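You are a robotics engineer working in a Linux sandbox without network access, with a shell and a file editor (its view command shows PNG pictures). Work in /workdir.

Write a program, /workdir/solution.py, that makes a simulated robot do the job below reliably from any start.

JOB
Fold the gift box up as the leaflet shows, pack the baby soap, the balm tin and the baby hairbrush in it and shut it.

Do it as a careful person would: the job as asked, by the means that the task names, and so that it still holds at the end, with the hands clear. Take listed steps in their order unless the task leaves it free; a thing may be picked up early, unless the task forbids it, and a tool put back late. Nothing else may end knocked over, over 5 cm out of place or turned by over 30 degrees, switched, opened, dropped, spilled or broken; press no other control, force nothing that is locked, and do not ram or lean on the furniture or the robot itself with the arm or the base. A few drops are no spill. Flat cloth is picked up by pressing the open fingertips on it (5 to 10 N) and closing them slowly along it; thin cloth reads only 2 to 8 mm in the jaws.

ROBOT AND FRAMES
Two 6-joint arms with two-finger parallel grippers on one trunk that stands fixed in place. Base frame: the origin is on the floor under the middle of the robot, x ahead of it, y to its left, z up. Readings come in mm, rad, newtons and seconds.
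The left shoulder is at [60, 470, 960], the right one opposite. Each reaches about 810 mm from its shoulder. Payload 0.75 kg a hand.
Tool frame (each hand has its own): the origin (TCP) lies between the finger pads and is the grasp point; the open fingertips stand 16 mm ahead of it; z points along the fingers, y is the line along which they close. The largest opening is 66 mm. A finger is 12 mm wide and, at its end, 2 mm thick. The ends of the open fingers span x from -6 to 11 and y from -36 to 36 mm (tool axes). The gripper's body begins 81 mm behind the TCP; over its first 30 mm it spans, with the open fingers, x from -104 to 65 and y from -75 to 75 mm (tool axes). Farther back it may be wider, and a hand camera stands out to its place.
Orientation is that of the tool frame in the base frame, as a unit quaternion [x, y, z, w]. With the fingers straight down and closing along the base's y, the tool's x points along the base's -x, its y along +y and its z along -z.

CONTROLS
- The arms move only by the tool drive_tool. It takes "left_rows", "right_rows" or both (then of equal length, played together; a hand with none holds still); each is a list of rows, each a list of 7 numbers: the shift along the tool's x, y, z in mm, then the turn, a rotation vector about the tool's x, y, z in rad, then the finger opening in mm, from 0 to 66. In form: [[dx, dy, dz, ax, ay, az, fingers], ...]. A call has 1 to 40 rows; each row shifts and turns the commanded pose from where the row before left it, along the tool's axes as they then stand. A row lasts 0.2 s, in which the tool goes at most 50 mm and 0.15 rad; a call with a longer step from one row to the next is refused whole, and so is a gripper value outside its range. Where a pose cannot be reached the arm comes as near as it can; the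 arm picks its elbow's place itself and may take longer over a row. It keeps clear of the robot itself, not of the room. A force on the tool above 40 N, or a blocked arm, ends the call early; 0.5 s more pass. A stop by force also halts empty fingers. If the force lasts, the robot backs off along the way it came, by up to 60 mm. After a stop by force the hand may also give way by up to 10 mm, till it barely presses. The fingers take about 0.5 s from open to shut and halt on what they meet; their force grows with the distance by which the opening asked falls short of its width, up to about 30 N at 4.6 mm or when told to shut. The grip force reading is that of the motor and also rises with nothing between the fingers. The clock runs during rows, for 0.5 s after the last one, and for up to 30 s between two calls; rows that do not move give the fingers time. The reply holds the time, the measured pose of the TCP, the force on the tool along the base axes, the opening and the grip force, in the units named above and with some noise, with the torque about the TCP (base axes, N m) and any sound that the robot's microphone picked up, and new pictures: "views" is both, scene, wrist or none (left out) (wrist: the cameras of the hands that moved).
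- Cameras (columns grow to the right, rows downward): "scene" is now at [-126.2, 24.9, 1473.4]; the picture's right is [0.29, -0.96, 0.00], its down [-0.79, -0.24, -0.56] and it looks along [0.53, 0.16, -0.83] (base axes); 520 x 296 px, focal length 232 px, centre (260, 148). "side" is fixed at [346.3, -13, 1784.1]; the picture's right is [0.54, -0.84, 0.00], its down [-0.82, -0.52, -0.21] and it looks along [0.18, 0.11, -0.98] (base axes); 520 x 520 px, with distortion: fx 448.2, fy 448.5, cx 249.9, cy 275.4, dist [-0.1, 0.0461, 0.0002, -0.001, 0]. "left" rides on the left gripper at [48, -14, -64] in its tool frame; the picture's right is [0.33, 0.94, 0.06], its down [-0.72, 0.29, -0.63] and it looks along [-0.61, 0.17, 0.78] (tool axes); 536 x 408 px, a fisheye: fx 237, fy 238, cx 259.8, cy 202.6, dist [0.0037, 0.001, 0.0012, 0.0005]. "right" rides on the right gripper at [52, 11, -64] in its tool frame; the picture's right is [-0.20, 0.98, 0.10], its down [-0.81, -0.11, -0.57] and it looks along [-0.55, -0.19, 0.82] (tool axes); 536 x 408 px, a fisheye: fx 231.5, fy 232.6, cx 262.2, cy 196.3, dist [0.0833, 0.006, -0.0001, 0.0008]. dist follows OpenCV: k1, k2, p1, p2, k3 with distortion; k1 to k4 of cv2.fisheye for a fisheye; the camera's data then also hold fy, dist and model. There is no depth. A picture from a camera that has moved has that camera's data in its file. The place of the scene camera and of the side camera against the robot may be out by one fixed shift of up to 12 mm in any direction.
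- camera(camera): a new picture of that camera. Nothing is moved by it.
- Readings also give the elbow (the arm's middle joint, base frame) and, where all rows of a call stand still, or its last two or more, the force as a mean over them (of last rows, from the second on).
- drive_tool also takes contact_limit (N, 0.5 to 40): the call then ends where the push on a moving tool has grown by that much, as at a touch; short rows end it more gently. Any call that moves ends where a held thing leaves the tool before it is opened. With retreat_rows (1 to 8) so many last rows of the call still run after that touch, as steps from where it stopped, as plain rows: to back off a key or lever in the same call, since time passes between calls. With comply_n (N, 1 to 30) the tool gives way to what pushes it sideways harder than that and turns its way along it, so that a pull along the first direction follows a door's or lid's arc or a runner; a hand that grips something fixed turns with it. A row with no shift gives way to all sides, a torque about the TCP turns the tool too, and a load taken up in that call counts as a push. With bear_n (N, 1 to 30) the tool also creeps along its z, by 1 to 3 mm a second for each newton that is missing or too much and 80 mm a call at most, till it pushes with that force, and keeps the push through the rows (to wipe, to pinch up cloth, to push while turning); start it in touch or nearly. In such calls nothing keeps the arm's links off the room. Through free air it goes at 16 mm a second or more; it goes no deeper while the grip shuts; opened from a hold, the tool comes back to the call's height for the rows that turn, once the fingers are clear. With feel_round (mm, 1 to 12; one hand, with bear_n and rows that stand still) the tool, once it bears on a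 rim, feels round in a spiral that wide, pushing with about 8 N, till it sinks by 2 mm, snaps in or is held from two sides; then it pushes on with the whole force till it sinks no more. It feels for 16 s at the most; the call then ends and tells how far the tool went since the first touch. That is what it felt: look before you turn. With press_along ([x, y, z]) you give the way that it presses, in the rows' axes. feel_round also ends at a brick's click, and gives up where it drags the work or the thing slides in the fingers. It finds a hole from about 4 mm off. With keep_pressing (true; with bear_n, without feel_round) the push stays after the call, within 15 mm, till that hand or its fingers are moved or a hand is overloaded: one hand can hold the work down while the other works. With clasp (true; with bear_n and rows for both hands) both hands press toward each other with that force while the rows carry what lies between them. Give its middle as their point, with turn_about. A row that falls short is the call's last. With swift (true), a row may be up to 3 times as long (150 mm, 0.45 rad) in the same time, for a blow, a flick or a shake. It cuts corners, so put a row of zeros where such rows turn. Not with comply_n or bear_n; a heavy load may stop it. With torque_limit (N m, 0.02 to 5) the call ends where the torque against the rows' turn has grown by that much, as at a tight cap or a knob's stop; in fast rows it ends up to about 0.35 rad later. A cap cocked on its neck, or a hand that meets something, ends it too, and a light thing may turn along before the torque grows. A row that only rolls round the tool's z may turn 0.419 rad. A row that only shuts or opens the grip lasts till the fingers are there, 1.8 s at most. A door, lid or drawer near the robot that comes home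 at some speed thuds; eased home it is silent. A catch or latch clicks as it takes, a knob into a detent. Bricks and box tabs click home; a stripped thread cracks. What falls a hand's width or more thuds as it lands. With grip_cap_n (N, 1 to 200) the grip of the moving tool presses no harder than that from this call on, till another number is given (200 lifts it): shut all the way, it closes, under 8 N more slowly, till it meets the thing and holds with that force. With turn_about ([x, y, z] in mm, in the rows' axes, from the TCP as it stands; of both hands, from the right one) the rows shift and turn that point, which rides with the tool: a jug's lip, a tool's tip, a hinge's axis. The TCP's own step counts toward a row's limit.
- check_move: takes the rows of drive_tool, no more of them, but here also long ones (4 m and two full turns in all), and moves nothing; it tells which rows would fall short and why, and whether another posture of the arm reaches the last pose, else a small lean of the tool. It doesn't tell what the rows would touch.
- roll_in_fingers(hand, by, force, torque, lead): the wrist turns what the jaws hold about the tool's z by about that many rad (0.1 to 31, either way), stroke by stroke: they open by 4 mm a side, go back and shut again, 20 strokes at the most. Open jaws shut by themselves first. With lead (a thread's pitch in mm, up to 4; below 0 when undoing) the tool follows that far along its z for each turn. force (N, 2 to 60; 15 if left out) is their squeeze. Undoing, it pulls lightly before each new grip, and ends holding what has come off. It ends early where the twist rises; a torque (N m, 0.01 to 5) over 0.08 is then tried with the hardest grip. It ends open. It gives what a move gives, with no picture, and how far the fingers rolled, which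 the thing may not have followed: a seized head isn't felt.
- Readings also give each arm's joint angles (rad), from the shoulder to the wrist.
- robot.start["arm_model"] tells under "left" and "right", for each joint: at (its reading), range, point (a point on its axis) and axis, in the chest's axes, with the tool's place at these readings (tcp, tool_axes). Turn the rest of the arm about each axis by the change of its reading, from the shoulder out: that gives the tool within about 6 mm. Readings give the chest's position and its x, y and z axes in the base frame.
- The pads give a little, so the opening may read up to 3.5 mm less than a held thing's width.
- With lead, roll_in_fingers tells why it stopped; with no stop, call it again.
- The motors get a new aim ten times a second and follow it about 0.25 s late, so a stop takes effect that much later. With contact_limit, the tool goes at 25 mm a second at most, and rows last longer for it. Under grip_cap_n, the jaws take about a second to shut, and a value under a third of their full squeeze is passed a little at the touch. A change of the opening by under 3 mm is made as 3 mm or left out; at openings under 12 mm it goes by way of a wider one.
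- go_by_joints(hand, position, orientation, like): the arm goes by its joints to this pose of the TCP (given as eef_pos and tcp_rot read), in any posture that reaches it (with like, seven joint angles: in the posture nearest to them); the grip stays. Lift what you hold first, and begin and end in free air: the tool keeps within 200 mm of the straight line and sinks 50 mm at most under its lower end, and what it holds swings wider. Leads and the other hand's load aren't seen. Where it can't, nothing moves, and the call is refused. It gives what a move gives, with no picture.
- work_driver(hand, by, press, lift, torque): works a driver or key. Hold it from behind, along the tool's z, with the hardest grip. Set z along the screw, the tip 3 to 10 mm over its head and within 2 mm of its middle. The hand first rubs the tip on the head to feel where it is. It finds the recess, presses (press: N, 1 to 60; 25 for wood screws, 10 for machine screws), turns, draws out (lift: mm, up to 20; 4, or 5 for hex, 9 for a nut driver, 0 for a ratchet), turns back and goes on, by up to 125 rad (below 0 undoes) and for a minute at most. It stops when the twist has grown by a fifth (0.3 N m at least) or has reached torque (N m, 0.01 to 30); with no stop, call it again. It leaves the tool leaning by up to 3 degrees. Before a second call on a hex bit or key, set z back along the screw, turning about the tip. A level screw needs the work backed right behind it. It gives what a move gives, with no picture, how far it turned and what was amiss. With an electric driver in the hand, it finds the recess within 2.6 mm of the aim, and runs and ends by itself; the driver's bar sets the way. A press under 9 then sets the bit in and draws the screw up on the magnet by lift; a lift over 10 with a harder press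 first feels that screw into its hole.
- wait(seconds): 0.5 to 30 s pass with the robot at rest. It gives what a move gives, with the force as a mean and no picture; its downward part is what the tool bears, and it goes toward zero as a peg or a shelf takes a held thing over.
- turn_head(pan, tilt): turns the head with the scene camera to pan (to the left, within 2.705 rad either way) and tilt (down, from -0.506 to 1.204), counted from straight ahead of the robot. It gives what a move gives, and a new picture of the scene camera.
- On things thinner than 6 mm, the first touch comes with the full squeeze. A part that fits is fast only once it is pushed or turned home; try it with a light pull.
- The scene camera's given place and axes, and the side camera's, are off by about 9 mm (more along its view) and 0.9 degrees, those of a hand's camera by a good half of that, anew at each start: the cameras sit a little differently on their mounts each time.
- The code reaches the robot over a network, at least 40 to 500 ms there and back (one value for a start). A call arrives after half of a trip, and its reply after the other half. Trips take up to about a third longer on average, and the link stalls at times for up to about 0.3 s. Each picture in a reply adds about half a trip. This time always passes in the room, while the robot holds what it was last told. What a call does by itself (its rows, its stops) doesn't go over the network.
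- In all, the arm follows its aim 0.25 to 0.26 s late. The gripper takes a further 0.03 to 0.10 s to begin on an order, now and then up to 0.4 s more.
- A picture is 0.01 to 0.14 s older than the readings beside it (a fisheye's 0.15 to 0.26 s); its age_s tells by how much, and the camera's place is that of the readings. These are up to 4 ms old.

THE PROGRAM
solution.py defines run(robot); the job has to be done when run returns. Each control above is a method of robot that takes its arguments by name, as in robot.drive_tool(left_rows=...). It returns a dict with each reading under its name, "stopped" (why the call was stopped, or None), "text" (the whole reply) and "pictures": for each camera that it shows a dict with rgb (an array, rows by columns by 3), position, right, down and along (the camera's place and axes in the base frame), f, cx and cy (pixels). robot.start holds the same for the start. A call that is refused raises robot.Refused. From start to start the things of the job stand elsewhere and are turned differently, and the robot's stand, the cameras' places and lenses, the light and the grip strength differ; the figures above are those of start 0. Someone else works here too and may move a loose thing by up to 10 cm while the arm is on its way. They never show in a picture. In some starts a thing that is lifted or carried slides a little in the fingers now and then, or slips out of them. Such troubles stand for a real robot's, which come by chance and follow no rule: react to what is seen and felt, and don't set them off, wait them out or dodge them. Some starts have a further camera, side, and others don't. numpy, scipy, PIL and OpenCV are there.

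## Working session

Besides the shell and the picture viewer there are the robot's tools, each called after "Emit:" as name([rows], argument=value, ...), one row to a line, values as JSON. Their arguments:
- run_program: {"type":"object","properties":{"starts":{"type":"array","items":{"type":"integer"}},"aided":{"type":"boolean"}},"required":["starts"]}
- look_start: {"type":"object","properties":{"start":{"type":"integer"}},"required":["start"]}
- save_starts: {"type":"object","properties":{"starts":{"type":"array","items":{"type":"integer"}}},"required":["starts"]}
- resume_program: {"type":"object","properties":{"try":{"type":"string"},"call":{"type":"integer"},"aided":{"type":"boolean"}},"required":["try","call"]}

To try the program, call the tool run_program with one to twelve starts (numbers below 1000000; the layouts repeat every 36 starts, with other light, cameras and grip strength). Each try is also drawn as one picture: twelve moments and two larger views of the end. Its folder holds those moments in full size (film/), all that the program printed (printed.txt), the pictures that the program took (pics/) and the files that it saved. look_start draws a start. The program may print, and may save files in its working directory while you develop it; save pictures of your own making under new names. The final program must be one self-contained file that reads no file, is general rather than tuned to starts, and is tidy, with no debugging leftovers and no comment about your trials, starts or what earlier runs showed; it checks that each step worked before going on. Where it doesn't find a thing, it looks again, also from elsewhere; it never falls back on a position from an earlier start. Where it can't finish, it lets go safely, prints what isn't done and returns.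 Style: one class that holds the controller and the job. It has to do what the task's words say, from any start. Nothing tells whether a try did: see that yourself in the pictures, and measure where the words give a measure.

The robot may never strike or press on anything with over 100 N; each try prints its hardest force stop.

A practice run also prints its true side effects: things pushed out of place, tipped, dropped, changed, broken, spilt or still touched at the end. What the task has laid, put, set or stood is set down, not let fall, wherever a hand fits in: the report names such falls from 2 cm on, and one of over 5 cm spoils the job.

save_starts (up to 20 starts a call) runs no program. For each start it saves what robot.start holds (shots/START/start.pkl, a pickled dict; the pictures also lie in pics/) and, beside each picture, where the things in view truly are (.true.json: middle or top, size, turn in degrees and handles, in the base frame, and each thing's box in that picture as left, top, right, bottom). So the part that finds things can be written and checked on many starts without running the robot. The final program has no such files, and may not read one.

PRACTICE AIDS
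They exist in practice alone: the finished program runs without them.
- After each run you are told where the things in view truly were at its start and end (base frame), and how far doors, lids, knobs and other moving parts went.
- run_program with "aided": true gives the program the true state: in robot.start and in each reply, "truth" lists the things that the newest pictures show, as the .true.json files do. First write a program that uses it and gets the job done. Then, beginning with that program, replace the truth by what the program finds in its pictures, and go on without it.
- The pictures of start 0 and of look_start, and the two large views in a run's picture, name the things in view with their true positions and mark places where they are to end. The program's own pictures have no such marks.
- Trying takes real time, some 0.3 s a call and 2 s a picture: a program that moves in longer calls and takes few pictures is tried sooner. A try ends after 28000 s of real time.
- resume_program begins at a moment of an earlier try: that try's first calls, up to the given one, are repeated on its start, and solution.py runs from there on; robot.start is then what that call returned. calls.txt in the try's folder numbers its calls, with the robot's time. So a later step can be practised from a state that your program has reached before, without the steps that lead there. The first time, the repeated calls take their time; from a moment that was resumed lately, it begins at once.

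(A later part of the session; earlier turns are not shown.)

```bash
cd /workdir && cat src/a_geom.py src/b_pix.py
```

```text
"""Folds a roll-end gift box, packs three things in it and shuts it, with two soft arms.

Lengths are in mm, forces in N and hinge angles in degrees. The box frame has its origin in
the middle of the box's floor, y toward the lid and z up.
"""
import re
from collections import Counter, namedtuple
from itertools import product

import cv2
import numpy as np
from scipy.linalg import block_diag
from scipy.ndimage import map_coordinates
from scipy.optimize import least_squares
from scipy.spatial import ConvexHull, cKDTree
from scipy.spatial.distance import cdist
from scipy.spatial.transform import Rotation

X, Y, Z = np.eye(3)
ZERO = np.zeros(3)

# The arms.
ARMS = ("left", "right")
OTHER = {"left": "right", "right": "left"}
MIRROR = {"left": -1.0, "right": 1.0}
SHOULDER = {"left": np.array([60.0, 470, 960]), "right": np.array([60.0, -470, 960])}
UPPER_ARM, FOREARM, HAND, CRANK = np.hypot(300, 59.55), 300.0, 199.74, np.arctan2(59.55, 300)
JOINT_LOW = np.array([-1.6, -1.2, 0.55, -2.3, 0.25, -2.9])    # off the stops and the singular postures
JOINT_HIGH = np.array([1.9, 1.17, 2.9, 2.3, 2.1, 2.9])
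STIFFNESS = np.array([70, 265, 270, 80, 90, 40]) * 1e3        # N mm per rad
LAG = np.r_[np.zeros(6), 0, -21, -14, -45, -94, 0, 0.5, 15, 7, 2.2, 3.8, 1.6, np.zeros(6)] * 1e-3   # see lag_terms
LAG_SPREAD = np.r_[[8e3] * 3, [20] * 3, 0, 5, 5, 40, 30, 0, 1.5, 4, 3, 2, 2, 2, 1.5, [3] * 5] * 1e-3
WORK_PLACE = np.array([400.0, 0, 800])
PARKED = np.array([0.25, -0.55, 2.0, 0.0, 1.6, 0.0])
TIP = np.array([3.5, 0.0, 16.0])                              # between the fingers' ends, tool frame
PLATE_EDGE, PLATE_TOP = 195.0, 835.0                          # the plate that carries the arms

# Where the fingertips are to be, how the hand is turned and opened, and how it pushes there.
Way = namedtuple("Way", "tip rot grip push", defaults=(0.0, ZERO))
Panel = namedtuple("Panel", "parent hinge axis outline")
Thing = namedtuple("Thing", "centre heading size")
# A step of the job: its name, its planning and its doing, what both are told, and the hinges that it may move.
Step = namedtuple("Step", "title plan act details moved")


def mirrored(outline):
    return [(-x, y) for x, y in outline[::-1]]


def whole(half):
    return half + mirrored(half)


# The blank.
CARD, WALL = 3.0, 49.0
SIDE = [(86.5, -88.2), (135.5, -88.2), (135.5, 88.2), (86.5, 88.2)]
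FRONT_EAR = [(90.5, -147.3), (123.5, -147.3), (133.6, -127.4), (133.6, -88.2), (90.5, -88.2)]
BACK_EAR = [(90.5, 88.2), (133.6, 88.2), (133.6, 126.1), (123.5, 146.1), (90.5, 146.1)]
WING = [(82, 147.5), (96.6, 153.7), (108.8, 167.3), (122.8, 192.9), (122.8, 292.6), (82, 309)]
PANELS = {
    "floor": Panel(None, None, None, whole([(86.5, -91.6), (86.5, 91.5)])),
    "left side": Panel("floor", -86.5 * X, Y, mirrored(SIDE)),
    "right side": Panel("floor", 86.5 * X, -Y, SIDE),
    "left front ear": Panel("left side", -88.2 * Y, -X, mirrored(FRONT_EAR)),
    "right front ear": Panel("right side", -88.2 * Y, -X, FRONT_EAR),
    "left back ear": Panel("left side", 88.2 * Y, X, mirrored(BACK_EAR)),
    "right back ear": Panel("right side", 88.2 * Y, X, BACK_EAR),
    "front wall": Panel("floor", -91.6 * Y, -X, whole([(87.5, -140.7), (87.5, -91.6)])),
    "wall top": Panel("front wall", -140.7 * Y, -X, whole([(84, -147.5), (84, -140.7)])),
    "inner wall": Panel("wall top", -147.5 * Y, -X, whole(
        [(29.8, -193.6), (31.8, -196.5), (63.3, -196.5), (65.3, -193.6), (80.8, -193.6), (83.6, -147.5)])),
    "back wall": Panel("floor", 91.5 * Y, X, whole([(87.5, 91.5), (87.5, 140.5)])),
    "lid": Panel("back wall", 140.5 * Y, X, whole([(82, 140.5), (82, 315.9)])),
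    "left wing": Panel("lid", -82 * X, Y, mirrored(WING)),
    "right wing": Panel("lid", 82 * X, -Y, WING),
    "flap": Panel("lid", 313.8 * Y, X, whole([(77.8, 313.8), (65.1, 356)])),
}


def unit(v):
    return v / (np.linalg.norm(v, axis=-1, keepdims=True) + 1e-12)


def spin(axis, angle):
    """Rotation matrices about a unit axis, for one angle in rad or an array of them."""
    k = np.array([[0, -axis[2], axis[1]], [axis[2], 0, -axis[0]], [-axis[1], axis[0], 0]])
    angle = np.asarray(angle)[..., None, None]
    return np.eye(3) + np.sin(angle) * k + (1 - np.cos(angle)) * (k @ k)


def turn(axis, degrees):
    return spin(axis, np.radians(degrees))


def rotvec(matrix):
    return Rotation.from_matrix(matrix).as_rotvec()


def bearing(v):
    return np.degrees(np.arctan2(v[1], v[0]))


def pointing(heading, lean=0.0, sway=0.0, roll=0.0):
    """Fingers down, with their ends leant toward a heading and swayed to its left, rolled about themselves."""
    return turn(Z, heading) @ turn(Y, -lean) @ turn(X, sway) @ turn(Z, roll) @ np.diag([-1.0, 1, -1])


def forward(arm, q):
    """TCP, tool axes, joint places and joint axes for joint angles q of shape (..., 6)."""
    m, q = MIRROR[arm], np.moveaxis(q, -1, 0)
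    waist = spin(Z, m * q[0])
    elbow = SHOULDER[arm] + (waist @ spin(Y, q[1] + CRANK))[..., 2] * UPPER_ARM
    fore = waist @ spin(Y, q[1] + q[2]) @ spin(Z, m * q[3])
    wrist = elbow + fore[..., 2] * FOREARM
    rot = fore @ spin(Y, q[4]) @ spin(Z, m * q[5])
    shoulder = np.broadcast_to(SHOULDER[arm], wrist.shape)
    places = np.stack([shoulder, shoulder, elbow, wrist, wrist, wrist], -2)
    axes = np.stack([m * waist[..., 2], waist[..., 1], waist[..., 1],
                     m * fore[..., 2], fore[..., 1], m * rot[..., 2]], -2)
    return wrist + rot[..., 2] * HAND, rot, places, axes


def inverse(arm, tcp, rot):
    """Joint angles, elbow up and wrist bent down; a pose out of reach gives a straight elbow."""
    m, d = MIRROR[arm], tcp - rot[..., 2] * HAND - SHOULDER[arm]
    span = np.linalg.norm(d, axis=-1)
    waist, slope = np.arctan2(d[..., 1], d[..., 0]), np.arccos(d[..., 2] / span)
    upper = slope - np.arccos(np.clip((UPPER_ARM ** 2 + span ** 2 - FOREARM ** 2) / (2 * UPPER_ARM * span), -1, 1))
    fore = slope + np.arccos(np.clip((FOREARM ** 2 + span ** 2 - UPPER_ARM ** 2) / (2 * FOREARM * span), -1, 1))
    w = np.swapaxes(spin(Z, waist) @ spin(Y, fore), -1, -2) @ rot
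    return np.stack([m * waist, upper - CRANK, fore - upper + CRANK, m * np.arctan2(w[..., 1, 2], w[..., 0, 2]),
                     np.arccos(np.clip(w[..., 2, 2], -1, 1)), m * np.arctan2(w[..., 2, 1], -w[..., 2, 0])], -1)


def lag_terms(arm, q, sense):
    """How the joints' lag depends on an error in the commanded pose, on sag, on friction and on a local rest."""
    tcp, _, places, axes = forward(arm, q)
    jacobian = np.hstack([np.cross(axes, WORK_PLACE - places), axes]).T
    masses = np.array([0.3 * places[1] + 0.7 * places[2], (places[2] + places[3]) / 2, (places[3] + tcp) / 2])
    moments = -np.cross(axes[:, None], masses - places[:, None])[..., 2] / 1000
    weight = (moments * [[0, 0, 0], [1, 1, 1], [0, 1, 1], [0, 0, 1], [0, 0, 1], [0, 0, 0]]).sum(1)
    return np.hstack([np.linalg.inv(jacobian), np.diag(weight), np.diag(sense), np.eye(6)])


def hand_balls():
    """Balls that cover a hand: x, y, z, radius, and the share of the opening by which y grows."""
    balls = [(3.5 - 0.07 * d, s * (0.8 + 0.2 * d), 16 - d, 3.5 + 0.27 * d, s / 2)
             for d in (8, 20, 36, 56, 80) for s in (-1, 1)]
    balls += [(-7, s * 20, -92, 27, s / 2) for s in (-1, 1)]
    balls += [(-7, y, -100, 30, 0) for y in (-36, 0, 36)]
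    balls += [(-82, 0, -104, 31, 0), (-50, 0, -112, 22, 0), (52, 0, -74, 27, 0),
              (0, 0, -135, 38, 0), (0, 0, -190, 38, 0)]
    return np.array(balls)


HAND_BALLS = hand_balls()
FINGER_BALLS = 8                                              # the first balls, which may touch the work
FOREARM_BALLS = np.linspace(0.15, 1, 6)[:, None]
RADII = np.r_[HAND_BALLS[:, 3], np.full(len(FOREARM_BALLS), 38.0)]


def arm_balls(arm, q, grip=66.0):
    """The middles of the balls that cover a hand and its forearm."""
    tcp, rot, places, _ = forward(arm, q)
    local = HAND_BALLS[:, :3] + np.asarray(grip)[..., None, None] * HAND_BALLS[:, 4:] * Y
    elbow, wrist = places[..., 2:3, :], places[..., 3:4, :]
    hand = tcp[..., None, :] + local @ np.swapaxes(rot, -1, -2)
    return np.concatenate([hand, wrist + FOREARM_BALLS * (elbow - wrist)], -2)


def panel_frames(pose, angles):
    """For each panel the rotation and shift that take its flat outline to where it now is."""
    frames = {"floor": (spin(Z, pose[3]), np.array(pose[:3], float))}
    for name, panel in list(PANELS.items())[1:]:
        rot, shift = frames[panel.parent]
        fold = turn(panel.axis, angles.get(name, 0.0))
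        frames[name] = (rot @ fold, shift + rot @ (panel.hinge - fold @ panel.hinge))
    return frames


def card_distance(points, frames):
    """Distance from points to the nearest of these panels, each taken as a rectangle."""
    nearest = np.full(points.shape[:-1], np.inf)
    for name, (rot, shift) in frames.items():
        outline = np.pad(PANELS[name].outline, ((0, 0), (0, 1)))
        local = (points - shift) @ rot
        nearest = np.minimum(nearest, np.linalg.norm(local - np.clip(local, outline.min(0), outline.max(0)), axis=-1))
    return nearest


class Setback(Exception):
    """A step did not go as planned."""


def shifted(way, by):
    return way._replace(tip=way.tip + by)


def overhang(rot):
    """How far the lowest corner of a fingertip lies below the middle of its inner edge."""
    return 4.85 * abs(rot[2, 0]) + 1.56 * abs(rot[2, 1])


def finger_section(rot, up, height):
    """The corners of the shut fingers' section at this height over their tip, from the tip."""
    corners = np.array(list(product((-4.85, 4.85), (-1.56, 1.56), (0,)))) @ rot.T
    edges = np.array(list(product((-0.349, 0.209), (-0.416, 0.416), (-1,)))) @ rot.T
    return corners + edges * np.maximum((height - corners @ up) / np.maximum(edges @ up, 0.1), 0)[:, None]


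def outline_of(thing):
    """Points all over the top and the bottom of a loose thing."""
    grid = np.array(list(product(np.linspace(-0.5, 0.5, 7), (-0.5, 0, 0.5), (-0.5, 0.5))))
    grid[:, :2] /= np.maximum(1, np.hypot(*grid.T[:2]) / (0.5 if thing.size[0] == thing.size[1] else 1))[:, None]
    return thing.centre + (grid * thing.size) @ turn(Z, thing.heading).T


def distance_to(thing, points):
    """Distance from points to a loose thing, seen from above."""
    radius = thing.size[0] / 2 * (thing.size[0] == thing.size[1])
    beyond = abs((points - thing.centre) @ turn(Z, thing.heading)) - thing.size / 2 + radius
    return np.linalg.norm(np.maximum(beyond[..., :2], 0), axis=-1) - radius


def crowding(room):
    """The cost of having only so much room."""
    return np.where(room > 3, (np.maximum(30 - room, 0) / 8) ** 2, np.inf)


HOLD_POSTURES = np.array(list(product((0, 15, 27, 36, 44, 52), (-30, -15, 0, 15, 30), range(-135, 136, 45)))).T
HOLD_TURNS = pointing(0, *HOLD_POSTURES)
HOLD_COSTS = (HOLD_POSTURES[0] / 35) ** 2 + (HOLD_POSTURES[1] / 30) ** 2 + (HOLD_POSTURES[2] / 150) ** 2
ANY_POSTURES = np.array([(heading, lean, 0, roll) for lean in (0, 15, 27, 36, 44) for roll in range(0, 360, 45)
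                         for heading in range(0, 360, 30 if lean else 360)]).T
ANY_TURNS, ANY_COSTS = pointing(*ANY_POSTURES), (ANY_POSTURES[1] / 25) ** 2
BALANCE = 65.0                                                # y of the flat box's centre of mass

# Panels that are folded while their neighbour lies flat: middle of the crease, way out, width, places along the edge,
# and how far they have to be bent to stay as they should when they spring back.
Fold = namedtuple("Fold", "middle out width places overbend")
FLAT_FOLDS = {
    "left side": Fold(-86.5 * X, -X, 49, [-50, -25, 0, 25, 50], 167),
    "right side": Fold(86.5 * X, X, 49, [-50, -25, 0, 25, 50], 167),
    "inner wall": Fold(-147.5 * Y, -Y, 46.1, [-12, 0, 12], 147),
    "left wing": Fold(-82 * X + 243 * Y, -X, 40.8, [-30, 0, 30], 172),
    "right wing": Fold(82 * X + 243 * Y, X, 40.8, [-30, 0, 30], 172),
    "flap": Fold(313.8 * Y, Y, 42.2, [-30, 0, 30], 100),
}
EARS = {f"{hand} side": (f"{hand} front ear", f"{hand} back ear") for hand in ("right", "left")}
FREE_FLOOR = np.array([[0, 8], [68, 68]])                     # middle and half size
FRONT = ("front wall", "left front ear", "right front ear")
BITE_TILT, BITE_PRESS = 35.0, 25.0
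# The leading fingertip's way down the inner wall, from the front crease: y, z, lean, opening, push along y and z.
TUCK_PATH = [(4, 66, 30, 44, 6, -3), (12, 64, 30, 44, 7, -6), (19, 58, 30, 44, 4, -7), (26, 49, 28, 44, 2, -6),
             (33, 38, 20, 39, 0, -4), (36, 25, 10, 39, 0, -3), (33, 14, 2, 35, 0, -3), (30, 4, -3, 32, 0, -3),
             (29, 3, -3, 30, 0, -1)]
Jaws = namedtuple("Jaws", "crease out rot")


def astride(jaws, heel, tilt, opening):
    """The way that has one finger on the card, so far out from a crease, and the other raised by a tilt."""
    raised = turn(np.cross(jaws.out, Z), tilt)
    rot = raised @ jaws.rot
    return Way(jaws.crease + heel * jaws.out + (CARD / 2 + overhang(rot)) * Z + opening / 2 * raised @ jaws.out,
               rot, opening)


# A picture with its own small error of pose and what was found in it: rims of dark things (pixel and outward
# normal), the dots on the card's cut edges, and for each pixel how much it speaks for card.
View = namedtuple("View", "name picture joints nudge rims dots card")


def to_pixels(picture, d):
    """Pixels of directions given in the camera's axes."""
    side = np.linalg.norm(d[..., :2], axis=-1, keepdims=True) + 1e-9
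    if picture.get("model") == "fisheye":
        angle = np.arctan2(side, d[..., 2:])
        radius = angle * np.polyval([*picture["dist"][::-1], 1], np.minimum(angle, 1.6) ** 2)
    else:
        radius = side / np.maximum(d[..., 2:], 0.1 * side)
    return d[..., :2] * radius / side * [picture["f"], picture.get("fy", picture["f"])] + [picture["cx"], picture["cy"]]


def to_rays(picture, pixels):
    """Directions, in the camera's axes, of pixels."""
    flat = (pixels - [picture["cx"], picture["cy"]]) / [picture["f"], picture.get("fy", picture["f"])]
    angles = np.linspace(0, 1.46, 600)
    radii = (to_pixels(picture, np.c_[np.sin(angles), 0 * angles, np.cos(angles)])[:, 0] - picture["cx"]) / picture["f"]
    angle = np.interp(np.linalg.norm(flat, axis=-1, keepdims=True), radii, angles)
    return np.concatenate([unit(flat) * np.sin(angle), np.cos(angle)], -1)


def camera_axes(picture):
    return Rotation.from_matrix(np.c_[picture["right"], picture["down"], picture["along"]]).as_matrix()


def sample(image, pixels, outside=0):
    return map_coordinates(image, [pixels[..., 1], pixels[..., 0]], order=0, cval=outside)


def disc(size):
    return cv2.getStructuringElement(cv2.MORPH_ELLIPSE, (size, size))


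def find_rims(dark, light):
    """Where a mask ends against something lighter, to a fraction of a pixel, with the outward normals."""
    rims = [np.zeros((0, 4))]
    for contour in cv2.findContours(dark, cv2.RETR_LIST, cv2.CHAIN_APPROX_NONE)[0]:
        if len(contour) >= 30:
            points = contour[:, 0].astype(float)
            along = unit(np.roll(points, -4, 0) - np.roll(points, 4, 0))
            rims.append(np.c_[points, -along[:, 1], along[:, 0]][::3])
    rims, steps = np.vstack(rims), np.arange(-4, 5.1, 0.5)
    across = rims[:, None, :2] + steps[:, None] * rims[:, None, 2:]
    profile = map_coordinates(light, [across[..., 1], across[..., 0]], order=1)
    rise = np.maximum(profile[:, 2:] - profile[:, :-2], 0)
    weight = np.maximum(rise - 0.6 * rise.max(1, keepdims=True), 0) + 1e-9
    offset = weight @ steps[1:-1] / weight.sum(1)
    rims[:, :2] += offset[:, None] * rims[:, 2:]
    return rims[(profile[:, -4:].min(1) > 1.5 * profile[:, :3].mean(1) + 28) & (abs(offset) < 3)]


def find_features(picture):
    rgb = cv2.GaussianBlur(picture["rgb"].astype(np.float32), (0, 0), 0.7)
    red, green, blue = np.moveaxis(rgb, 2, 0)
    close_up = picture.get("model") == "fisheye"
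    plain = cv2.morphologyEx(red, cv2.MORPH_OPEN, disc(7 if close_up else 1))
    teal = (green - red) / (green + red + 20) > 0.17
    dark = teal | (plain < np.maximum(22, 0.38 * cv2.dilate(plain, disc(11))))
    dark = cv2.morphologyEx(dark.astype(np.uint8), cv2.MORPH_OPEN, disc(3))
    brown = cv2.morphologyEx(cv2.GaussianBlur(red - 0.35 * green, (0, 0), 0.8), cv2.MORPH_TOPHAT, disc(9))
    dots = (brown == cv2.dilate(brown, np.ones((1, 5)))) | (brown == cv2.dilate(brown, np.ones((5, 1))))
    dots &= (brown > np.maximum(12, 0.55 * cv2.dilate(brown, disc(5)))) & close_up
    dots &= cv2.morphologyEx(dark, cv2.MORPH_CLOSE, disc(11)) > 0
    dots &= (cv2.dilate(teal.astype(np.uint8), disc(25)) > 0) & (np.indices(red.shape).sum(0) % 2 == 0)
    card = np.where(dark, np.where(teal, 1.0, 0.0), np.clip((25 - plain) / 30, -1, 0)).astype(np.float32)
    return find_rims(dark, plain), np.argwhere(dots)[:, ::-1].astype(float), card


def card_edges():
    """The edges of each panel's two faces and of its middle layer: panel, layer, both ends, and whether it is dotted."""
    edges = []
    for (index, (name, panel)), layer in product(enumerate(PANELS.items()), (-1, 1, 0)):
        for a, b in zip(panel.outline, np.roll(panel.outline, -1, 0)):
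            dotted = not layer and abs(a[0] + b[0]) > 200 and abs(a[1] - b[1]) > abs(a[0] - b[0])
            edges.append((index, layer, *a, layer * CARD / 2, *b, layer * CARD / 2, dotted))
    return np.array(edges)


EDGES = card_edges()
EDGE_STEPS = np.ceil(np.linalg.norm(EDGES[:, 5:8] - EDGES[:, 2:5], axis=1) / 8).astype(int)
STEP_EDGE = np.repeat(np.arange(len(EDGES)), EDGE_STEPS)
STEP_SHARE = np.concatenate([np.arange(count) / count for count in EDGE_STEPS])[:, None]
LOOPS = np.split(np.arange(len(STEP_EDGE)), np.flatnonzero(np.diff(EDGES[STEP_EDGE, 1])) + 1)
NEXT_STEP = np.concatenate([np.roll(loop, -1) for loop in LOOPS])
TWIN_STEP = np.concatenate([LOOPS[i + (1, -1, 0)[i % 3]] for i in range(len(LOOPS))])      # on the other face


def edge_ends(pose, angles):
    rots, shifts = (np.array(part)[EDGES[:, 0].astype(int)] for part in zip(*panel_frames(pose, angles).values()))
    return np.einsum("nij,nkj->kni", rots, EDGES[:, 2:8].reshape(-1, 2, 3)) + shifts


def edge_points(ends):
    return ends[0, STEP_EDGE] * (1 - STEP_SHARE) + ends[1, STEP_EDGE] * STEP_SHARE


def draw_card(picture, place, axes, ends):
    """The pixels that the card covers, and its edges as short pieces between pixels."""
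    pixels = to_pixels(picture, (edge_points(ends) - place) @ axes)
    cover, fixed = np.zeros(picture["rgb"].shape[:2], np.uint8), np.round(16 * pixels).astype(np.int32)
    for loop in LOOPS:
        cv2.fillPoly(cover, [fixed[loop]], 1, shift=4)
    return cover, np.stack([pixels, pixels[NEXT_STEP]], 1)


def pair_up(points, normals, pieces, outward, gate):
    """For the points that lie within a gate of a piece that faces their way: their numbers and the pieces'."""
    if not len(points) or not len(pieces):
        return np.zeros(0, int), np.zeros(0, int)
    tree = cKDTree(np.c_[pieces.mean(1), (gate + 8) * outward])
    near = tree.query(np.c_[points, (gate + 8) * normals], range(1, min(4, len(pieces)) + 1))[1]
    along, off = pieces[near, 1] - pieces[near, 0], points[:, None] - pieces[near, 0]
    off -= along * np.clip((off * along).sum(-1) / ((along ** 2).sum(-1) + 1e-9), 0, 1)[..., None]
    gap = np.hypot(np.linalg.norm(off, axis=-1), 1.5 * gate * np.linalg.norm(normals[:, None] - outward[near], axis=-1))
    kept = np.flatnonzero(gap.min(1) < gate)
    return kept, near[kept, gap[kept].argmin(1)]


def match_card(view, place, axes, ends, gate):
    """The rays of the rims and dots that lie near an edge of the card as it is believed to be, and those edges."""
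    cover, pieces = draw_card(view.picture, place, axes, ends)
    outward = unit(pieces[:, 1] - pieces[:, 0]) @ [[0, 1], [-1, 0]]
    beside = pieces.mean(1) + np.array([1.5, 4, -1.5, -4])[:, None, None] * outward
    ahead, behind = sample(cover, beside, 1).reshape(2, 2, -1).any(1)
    outward[ahead] *= -1
    outer, dotted = np.flatnonzero((ahead != behind) & (EDGES[STEP_EDGE, 1] != 0)), np.flatnonzero(EDGES[STEP_EDGE, 8])
    outer = outer[((pieces[outer] - pieces[TWIN_STEP[outer]]).mean(1) * outward[outer]).sum(1) >= 0]
    rims, at_rims = pair_up(view.rims[:, :2], view.rims[:, 2:], pieces[outer], outward[outer], gate)
    dots, at_dots = pair_up(view.dots, 0 * view.dots, pieces[dotted], 0 * outward[dotted], gate)
    rays = to_rays(view.picture, np.vstack([view.rims[rims, :2], view.dots[dots]]))
    return rays, STEP_EDGE[np.r_[outer[at_rims], dotted[at_dots]]]


def off_edges(view, place, axes, ends, rays):
    """By how many pixels rays pass the edges with these ends."""
    return view.picture["f"] * (unit(np.cross(ends[0] - place, ends[1] - place)) @ axes * rays).sum(1)


def finger_outline(picture, place, axes):
    """Points along the outline of the open fingers' ends, in the tool frame, and their outward normals in a picture."""
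    points, normals = [], []
    for side in (1, -1):
        corners = np.array([(x + slope * back, side * (33 + y + flare * back), 16 - back) for (x, slope), (y, flare), back
                            in product(((-1.3, -0.349), (8.4, 0.209)), ((0, 0.08), (1.56, 0.416)), (0, 35))])
        seen = (corners - place) @ axes
        hull = corners[cv2.convexHull(np.float32(seen[:, :2] / seen[:, 2:]), returnPoints=False).ravel()]
        for a, b in zip(hull, np.roll(hull, -1, 0)):
            if max(a[2], b[2]) > 0:
                line = np.linspace(a, b, int(np.linalg.norm(b - a)) + 2)
                points.append((line[1:] + line[:-1]) / 2)
                normals.append(unit(np.diff(to_pixels(picture, (line - place) @ axes), axis=0)) @ [[0, -1], [1, 0]])
    return np.vstack(points), np.vstack(normals)


NUDGE = (0.5, 0.5, 0.5, 0.002, 0.002, 0.002)
# How a hinge, or a chain of hinges, may stand after it was worked on.
CHAIN = ("front wall", "wall top", "inner wall")
ROLLED = dict.fromkeys(CHAIN, 90.0)
GUESSES = {name: [{name: angle} for angle in np.arange(-60.0 if "ear" in name else 0.0, 121, 2.5)] for name in PANELS}
GUESSES["front wall"] = [ROLLED] + [dict(zip(CHAIN, (front, share * bend, (1 - share) * bend))) for front, bend, share
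                                    in product(np.arange(0.0, 77, 4), range(0, 161, 8), (0.05, 0.3, 0.55)) if bend > 150 * share - 8]
GUESSES["back wall"] = [{"back wall": back, "lid": lid} for back, lid in product(np.arange(0.0, 91, 2.5), np.arange(0.0, 97, 6))]
ROUGH_GUESSES = {
    ("front wall",): [ROLLED, dict(zip(CHAIN, (45.0, 1.0, 23.0))), dict(zip(CHAIN, (55.0, 40.0, 70.0)))],
    ("back wall",): [{"back wall": back, "lid": lid} for back, lid in
                     np.array([(12, 0), (25, 0), (38, 0), (50, 0), (50, 20), (50, 40), (65, 50), (80, 60), (85, 75), (89, 92.0)])],
}


def level_grid(middle, reach, cell):
    """Points on a level plane round a middle: rows go along x, columns along y."""
    x, y = (cell * np.arange(-(r // cell), r // cell + 1) for r in reach)
    return middle + x[:, None, None] * X + y[:, None] * Y


# The loose things: length, width and height, and their looks as level layers from the table up. A layer is
# round or square, with its middle, half its length and width, and its tints against the table.
SIZES = {"tin": (53, 53, 21), "soap": (77, 49, 22), "brush": (122, 34, 20)}
GRIP_WIDTH, GRIP_HEIGHT = {"tin": 52, "soap": 48, "brush": 18}, {"tin": 10, "soap": 10, "brush": 5}
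PACKING_ORDER = ("brush", "soap", "tin")
LOOKS = {
    "soap": [(3, 0, 0, 0, 56, 43, -0.06, 0, 0, 0), (4, 0, 0, 0, 45, 32, -0.14, 0, 0, 0.4),
             *[(30, 0, 0, z, 35.5, 22.7, -0.2, 0.05, 0.35, 1) for z in (0, 7, 14)],
             (30, 0, 0, 22, 35.5, 22.7, 0.1, 0.03, 0.4, 1), (30, 0, 6, 22, 35.5, 16.7, 0.27, -0.04, -0.12, 1)],
    "tin": [(2, 0, 0, 0, 42, 42, -0.06, 0, 0, 0), (2, 0, 0, 0, 32, 32, -0.12, 0, 0, 0.4),
            *[(2, 0, 0, z, 24.5, 24.5, -0.2, 0, -0.03, 1) for z in (0, 7, 14, 21)],
            (2, 0, 0, 21, 22.5, 22.5, 0.17, 0.1, -0.1, 1)],
    "brush": [(3, -3, 0, 0, 85, 34, -0.04, 0, 0, 0), (4, -26, 0, 0, 41, 17, -0.15, 0, 0, 0.4),
              (2, 32, 0, 0, 31, 24, -0.13, 0, 0, 0.4), (5, -26, 0, 7, 38, 8, 0.13, 0.06, 0.13, 1),
              (2, 32, 0, 7, 25, 16, 0.05, 0.06, 0.13, 1), (8, 31, 0, 18, 16, 8, 0.13, -0.01, -0.04, 1)],
}


def headings(name, step):
    return np.arange(0, 360, 360 if name == "tin" else step)


def tints(rgb):
    """For each pixel how light, pink, yellow and rich in edges it is."""
    light = np.log(np.float32(rgb) + 15)
    edges = np.linalg.norm(cv2.GaussianBlur(light, (0, 0), 0.7) - cv2.GaussianBlur(light, (0, 0), 1.4), axis=2)
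    red, green, blue = np.moveaxis(cv2.GaussianBlur(light, (0, 0), 0.8), -1, 0)
    return np.dstack([(red + green + blue) / 3, red - green, (red + green) / 2 - blue,
                      np.clip(cv2.GaussianBlur(edges, (0, 0), 1) / 0.06, 0, 1)])


def draw_thing(name, heading, slant, cell):
    """The tints of a thing as seen along a slant on a level grid at the height of its top, and where they count."""
    grid = level_grid(SIZES[name][2] * Z, [SIZES[name][0] / 2 + 32] * 2, cell / 2)
    image = np.zeros((*grid.shape[:2], 4), np.float32)
    for power, x, y, z, length, width, *tint in LOOKS[name]:
        local = (grid + slant * (SIZES[name][2] - z)) @ turn(Z, heading) - [x, y, 0]
        image[abs(local[..., 0] / length) ** power + abs(local[..., 1] / width) ** power < 1] = tint
    return cv2.GaussianBlur(image, (0, 0), 2)[::2, ::2], np.float32(image[::2, ::2].any(2))


def edge_field(image, faint):
    """For each pixel a vector at twice the angle of its edge, of unit length where that is neither faint nor tangled."""
    down, right = np.gradient(image, axis=(0, 1))
    parts = np.stack([right ** 2 - down ** 2, 2 * right * down, right ** 2 + down ** 2], 2).sum(3)
    parts = cv2.GaussianBlur(parts, (0, 0), 0.7)
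    return parts[..., :2] / (parts[..., 2:] + faint ** 2)


def correlate(image, drawn):
    return sum(cv2.filter2D(image[..., k], -1, drawn[..., k], borderType=cv2.BORDER_CONSTANT) for k in range(image.shape[2]))


def outline_match(field, body):
    """For every place in an edge field, how well it follows a body's outline. Parallel lines count for nothing."""
    outline = edge_field(body, 1)
    weight = np.linalg.norm(outline, axis=2, keepdims=True)
    balanced = outline - weight * outline.sum((0, 1)) / weight.sum()
    return correlate(field, balanced) / (unit(outline) * balanced).sum()


def likeness(image, drawn, near):
    """For every place in an image of some channels, its correlation with a drawn thing."""
    near = near / near.sum()
    image, drawn = image - image.mean((0, 1)), drawn - np.einsum("ij,ijk", near, drawn)
    spread = cv2.filter2D((image ** 2).sum(2), -1, near) - (np.atleast_3d(cv2.filter2D(image, -1, near)) ** 2).sum(2)
    own = (near * (drawn ** 2).sum(2)).sum()
    return correlate(image, drawn * near[..., None]) / np.sqrt(own * (abs(spread) + 0.1 * own))


EYE_TO_TIP = np.array([-46.0, 0, 80])
RING = turn(Z, np.arange(0, 360, 30)) @ X
```

```bash
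cd /workdir && cat src/c_ctrl.py
```

```text
class GiftBoxJob:
    """The controller of the two arms, and the job."""

    def __init__(self, robot):
        self.robot, self.reading = robot, robot.start
        self.offsets = {arm: np.zeros(6) for arm in ARMS}     # true joint angles less the read ones
        self.shift = {arm: np.zeros(3) for arm in ARMS}       # true place of the arm less the stated one
        self.lag = {arm: LAG.copy() for arm in ARMS}
        self.lag_doubt = {arm: np.diag(LAG_SPREAD ** 2) for arm in ARMS}
        self.grip = {arm: float(np.clip(self.reading[arm + "_grip_width"], 0, 66)) for arm in ARMS}
        self.aim, self.push, self.trim, self.sense, self.command = {}, {}, {}, {}, {}
        for arm in ARMS:
            self.take_over(arm)
        self.lens, self.bracket, self.blind = {}, {}, {}
        self.mount = {name: np.zeros(6) for name in (*ARMS, "scene")}     # how each camera is off its stated pose
        self.pose = np.array([0, 0, PLATE_TOP - 95, 0])       # the box: x, y, z and yaw in rad, until it is seen
        self.margin = 50.0                                    # kept from everything until the arms are calibrated
        self.angles = {name: 0.0 for name in PANELS}
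        self.tries = Counter()
        self.clicks = 0                                       # of tabs, since the front wall was last seen open
        self.things, self.packed, self.carrying = {}, set(), None
        self.leaflet, self.table = np.zeros((0, 3)), None

    # ---- Where the arms are

    def joints(self, arm):
        return np.delete(np.array(self.reading[arm + "_joint angles"], float), 2)

    def take_over(self, arm):
        """Go on from where the arm is measured to be."""
        self.aim[arm], self.push[arm] = self.joints(arm), ZERO
        self.trim[arm], self.sense[arm] = np.zeros(6), np.zeros(6)
        self.forget_lag(arm, np.r_[:6, 18:24])
        self.command[arm] = forward(arm, self.aim[arm] + self.lead(arm))[:2]

    def forget_lag(self, arm, terms):
        doubt = self.lag_doubt[arm]
        self.lag[arm][terms] = doubt[terms] = doubt[:, terms] = 0
        doubt[terms, terms] = LAG_SPREAD[terms] ** 2

    def lead(self, arm):
        return lag_terms(arm, self.aim[arm], self.sense[arm]) @ self.lag[arm]

    def learn_lag(self, arm):
        """A Kalman step on how far the joints, at rest in free air, are from their aim."""
        terms, doubt = lag_terms(arm, self.aim[arm], self.sense[arm]), self.lag_doubt[arm]
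        noise = 0.001 + LAG[12:18] * (1 - abs(self.sense[arm]))
        gain = doubt @ terms.T @ np.linalg.inv(terms @ doubt @ terms.T + np.diag(noise ** 2))
        self.lag[arm] += gain @ (self.aim[arm] + self.trim[arm] - self.joints(arm))
        self.lag_doubt[arm] = doubt - gain @ terms @ doubt

    def fingertips(self, arm, q=None):
        """The true place of the fingertips and the true tool axes, now or at read joint angles q."""
        tcp, rot, _, _ = forward(arm, (self.joints(arm) if q is None else q) + self.offsets[arm])
        return tcp + rot @ TIP + self.shift[arm], rot

    def solve(self, arm, tip, rot):
        return inverse(arm, tip - rot @ TIP - self.shift[arm], rot) - self.offsets[arm]

    def in_room(self, way):
        rot = spin(Z, self.pose[3])
        return Way(self.pose[:3] + rot @ way.tip, rot @ way.rot, way.grip, rot @ way.push)

    def in_box(self, point):
        return (point - self.pose[:3]) @ spin(Z, self.pose[3])

    def tip_in_box(self, arm):
        return self.in_box(self.fingertips(arm)[0])

    # ---- Driving the soft joints

    def drive(self, steps, **options):
        """Play steps (joint angles, opening, push, trim), leading each joint by its load and its friction."""
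        first, count = 0, max(len(s) for s in steps.values()) + 2     # the last rows stand still
        while first < count:
            rows = {arm + "_rows": [self.row(arm, *s[min(i, len(s) - 1)]) for i in range(first, min(count, first + 40))]
                    for arm, s in steps.items()}
            self.reading = self.robot.drive_tool(**rows, **options)
            stop, short = self.reading["stopped"] or "", "out of reach" in self.reading["text"]
            self.clicks += sum(heard.count("click") for heard in re.findall(r"heard:.*", self.reading["text"]))
            if stop:                                          # a stop relaxes both arms
                steps = {arm: steps.get(arm, [self.step(arm)]) for arm in ARMS}
            for arm in steps if stop or short else ():
                self.take_over(arm)
            if short or stop and (self.carrying or "left the tool" not in stop):
                raise Setback(stop or "a pose was out of reach")
            first = min(first + int(row[1]), count - 2) if (row := re.search(r"row (\d+)", stop)) else first + 40

    def step(self, arm):
        return self.aim[arm], self.grip[arm], self.push[arm], self.trim[arm]

    def row(self, arm, q, grip, push, trim):
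        tcp, rot, places, axes = forward(arm, q)
        load = np.cross(axes, tcp + rot @ TIP - places) @ push / STIFFNESS
        stuck = self.sense[arm] * (push[2] > -8)              # under a firm press, friction lasts only as long as motion
        self.sense[arm] = np.clip(stuck + (q - self.aim[arm]) / 0.0015, -1, 1)
        if push[2] < -8:
            self.sense[arm][1:3] = np.maximum(self.sense[arm][1:3], 0)
        self.aim[arm], self.grip[arm], self.push[arm], self.trim[arm] = q, grip, push, trim
        tcp, rot, _, _ = forward(arm, q + load + trim + self.lead(arm))
        place, axes = self.command[arm]
        step, twist = (tcp - place) @ axes, rotvec(axes.T @ rot)
        step, twist = step / max(1, np.linalg.norm(step) / 49.5), twist / max(1, np.linalg.norm(twist) / 0.149)
        self.command[arm] = place + axes @ step, axes @ Rotation.from_rotvec(twist).as_matrix()
        return [*map(float, step), *map(float, twist), float(np.clip(grip, 0, 66))]

    def move(self, ways, pace=25.0, keep_trim=False, **options):
        """Take one hand, or both in step, in straight lines through ways given in the box frame."""
        last = {arm: Way(*self.fingertips(arm, self.aim[arm]), push=self.push[arm]) for arm in ways}
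        steps = {arm: [] for arm in ways}
        for goals in zip(*ways.values()):
            goals = dict(zip(ways, map(self.in_room, goals)))
            twists = {arm: rotvec(last[arm].rot.T @ way.rot) for arm, way in goals.items()}
            count = int(np.ceil(max(max(np.linalg.norm(way.tip - last[arm].tip) / pace, np.linalg.norm(twists[arm]) / 0.08,
                                        np.linalg.norm(way.push - last[arm].push) / 4, 1) for arm, way in goals.items())))
            for (arm, way), t in product(goals.items(), np.arange(1, count + 1) / count):
                tip, rot, _, push = last[arm]
                q = self.solve(arm, tip + t * (way.tip - tip), rot @ Rotation.from_rotvec(t * twists[arm]).as_matrix())
                steps[arm].append((q, way.grip, push + t * (way.push - push)))
            last = goals
        for arm, path in steps.items():
            fade = np.linspace(1, float(keep_trim), len(path) + 1)[1:]
            steps[arm] = [(*step, share * self.trim[arm]) for step, share in zip(path, fade)]
        self.drive(steps, **options)

    def miss(self, arm):
        """From where the fingertips are meant to be to where they are, along the box's axes."""
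        return (self.fingertips(arm)[0] - self.fingertips(arm, self.aim[arm])[0]) @ spin(Z, self.pose[3])

    def settle(self, arm, within=1.2, tries=3):
        """In free air: learn how the joints lag, and make up for it."""
        for left in range(tries, -1, -1):
            self.learn_lag(arm)
            if not left or np.linalg.norm(self.miss(arm)) < within:
                return
            lag = self.aim[arm] - self.joints(arm)
            self.sense[arm] = np.where(abs(lag) > 0.001, np.sign(lag), self.sense[arm])
            self.drive({arm: [self.step(arm)]})

    def track(self, arm, ways, pace=5.0):
        """Follow ways against a load that is not known well, trimming the joints by their lag after each."""
        for way in ways:
            self.move({arm: [way]}, pace, keep_trim=True)
            self.trim[arm] = np.clip(self.trim[arm] + 0.7 * (self.aim[arm] - self.joints(arm)), -0.05, 0.05)

    # ---- Choosing postures and routes

    def balls(self, arm, q, grip):
        return arm_balls(arm, q + self.offsets[arm], grip) + self.shift[arm]

    def clearance(self, balls, panels=(), touching=True):
        """Room between each ball and the table, the robot's plate, the leaflet, loose things and these panels."""
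        over = np.stack([balls[..., 0] - PLATE_EDGE, balls[..., 2] - PLATE_TOP], -1)
        room = np.linalg.norm(np.maximum(over, 0), axis=-1) + np.minimum(over.max(-1), 0)
        clutter = np.vstack([self.leaflet] + [outline_of(thing) for thing in self.things.values()])
        room = np.minimum(room, cKDTree(clutter).query(balls, distance_upper_bound=90 + self.margin)[0])
        frames = panel_frames(self.pose, self.angles)
        table = balls[..., 2] - self.pose[2] - RADII
        card = card_distance(balls, {name: frames[name] for name in panels}) - RADII
        if touching:
            table[..., :FINGER_BALLS] += 30
            card[..., :FINGER_BALLS] = 3 * card[..., :FINGER_BALLS] + 6
        return np.minimum(room - RADII, np.minimum(table, card)) - self.margin

    def standing(self, but=()):
        """The panels that are off the table, but for these and what hangs on them."""
        frames, names, skipped = panel_frames(self.pose, self.angles), [], set(but)
        for name, panel in PANELS.items():
            if panel.parent in skipped:
                skipped.add(name)
            if name not in skipped and frames[name][0][2, 2] < 0.99:
                names.append(name)
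        return names

    def rate(self, arm, options, panels):
        """(cost, option, joint angles) for those options (own cost, ways, details) that an arm can do, best first."""
        if not options:
            return []
        rot = spin(Z, self.pose[3])
        tips = np.array([[way.tip for way in option[1]] for option in options]) @ rot.T + self.pose[:3]
        q = self.solve(arm, tips, rot @ np.array([[way.rot for way in option[1]] for option in options]))
        spare = np.minimum(q - JOINT_LOW, JOINT_HIGH - q).min((1, 2))
        able = np.flatnonzero((spare > 0) & (abs(np.diff(q, axis=1)).max((1, 2), initial=0) < 2))
        if not len(able):
            return []
        balls = self.balls(arm, q[able], [[way.grip for way in options[i][1]] for i in able])
        room = self.clearance(balls, panels).min((1, 2))
        costs = np.array([options[i][0] for i in able]) + crowding(room) + 40 * np.maximum(0.15 - spare[able], 0)
        return [(costs[i], options[able[i]], q[able[i]]) for i in np.argsort(costs) if np.isfinite(costs[i])]

    def choose(self, options, panels=(), arms=ARMS):
        """The best (cost, arm, option) for a step that one hand does alone."""
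        best = [(cost, arm, option) for arm in arms for cost, option, _ in self.rate(arm, options, panels)[:1]]
        if not best:
            raise Setback("out of reach")
        return min(best, key=lambda b: b[0])

    def side_axes(self, side):
        """The way up a side wall that is propped from within, and the way in from its face."""
        rot = turn(PANELS[side].axis, min(self.angles[side], 85))
        return rot @ unit(PANELS[side].hinge), rot @ Z

    def holds(self, arm, spots, propped=None):
        """Options for pressing shut fingers on one of these spots, moved over to prop a side wall if one is named."""
        options = []
        for spot in spots:
            heading = bearing(np.r_[spot, 0] - self.in_box(SHOULDER[arm]))
            rots = turn(Z, heading) @ HOLD_TURNS
            for rot, cost in zip(rots, HOLD_COSTS):
                tip, inward = np.array([*spot, CARD / 2 + overhang(rot)]), ZERO
                if propped:
                    up, inward = self.side_axes(propped)
                    section = tip + finger_section(rot, up, WALL - tip[2]) - PANELS[propped].hinge
                    corner = section[(section @ inward).argmin()]
                    tip[0] -= (corner @ inward - CARD / 2) / inward[0]
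                    if abs(tip[0]) > 78 or abs(corner[1]) > 78:
                        continue
                options.append((cost, [Way(tip + 70 * Z + 18 * inward, rot), Way(tip, rot)], None))
        return options

    def pairs(self, options, moving, helps, propped=None, count=1):
        """The best (cost, working arm, its option, the other's ways) for a step that needs both hands."""
        found = []
        for arm in ARMS:
            works = self.rate(arm, options, self.standing(but=moving))
            holds = works and self.rate(OTHER[arm], helps(OTHER[arm]), [name for name in self.standing() if name != propped])
            if not holds:
                continue
            hold_costs = np.array([hold[0] for hold in holds])
            hold_balls = arm_balls(OTHER[arm], np.array([hold[2][1] for hold in holds])).reshape(-1, 3)
            for cost, option, q in works[:30]:
                if len(found) == count and cost + hold_costs[0] >= found[-1][0]:
                    break
                gaps = (cdist(hold_balls, arm_balls(arm, q).reshape(-1, 3)) - np.tile(RADII, len(q))).min(1)
                total = cost + hold_costs + crowding(1.5 * (gaps.reshape(-1, len(RADII)) - RADII).min(1) - 9)
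                if np.isfinite(total.min()):
                    found = sorted(found + [(total.min(), arm, option, holds[total.argmin()][1][1])], key=lambda f: f[0])[:count]
        if not found:
            raise Setback("out of reach")
        return found

    def route(self, arm, stops):
        path, last = [], self.aim[arm]
        for q in stops:
            tcp, rot, _, _ = forward(arm, np.linspace(last, q, 11))
            fastest = max(np.linalg.norm(np.diff(tcp, axis=0), axis=1).max() / 40,
                          np.linalg.norm(rotvec(np.swapaxes(rot[:-1], 1, 2) @ rot[1:]), axis=1).max() / 0.135)
            path += list(np.linspace(last, q, int(max(10 * fastest, abs(q - last).max() / 0.2)) + 2)[1:])
            last = q

    def travel(self, arm, goal, grip=None):
        """Go through free air to joint angles, over the top or by the parking place where the direct way is tight."""
        grip = self.grip[arm] if grip is None else grip
        other = arm_balls(OTHER[arm], self.joints(OTHER[arm]))

        def raised(q, by):
            return q - [0, by, 0, 0, 0, 0]

        def room(path):
            balls = self.balls(arm, path, np.full(len(path), max(grip, self.grip[arm])))
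            apart = (np.linalg.norm(arm_balls(arm, path)[:, :, None] - other, axis=-1) - RADII).min(-1) - RADII
            return np.minimum(self.clearance(balls, self.standing(), touching=False), apart).min(1)

        routes = [[goal]] + [[raised(self.aim[arm], by), *via, raised(goal, by), goal]
                             for via in ([], [PARKED]) for by in (0.15, 0.3, 0.5)] + [[PARKED, goal]]
        paths = [self.route(arm, stops) for stops in routes]
        enough = min(35, room(np.array([self.aim[arm], goal])).min() - 3)
        path = max(paths, key=lambda p: min(room(p).min(), enough) - 0.01 * len(p))
        self.drive({arm: [(q, grip, ZERO, np.zeros(6)) for q in path]})

    def reach(self, arm, way):
        way = self.in_room(way)
        self.forget_lag(arm, np.r_[18:24])
        self.travel(arm, self.solve(arm, way.tip, way.rot), way.grip)
        self.settle(arm, within=6)

    def parked(self, arm):
        return abs(self.aim[arm] - PARKED).max() < 0.05

    def park(self, arm):
        if not self.parked(arm):
            self.travel(arm, PARKED)
```

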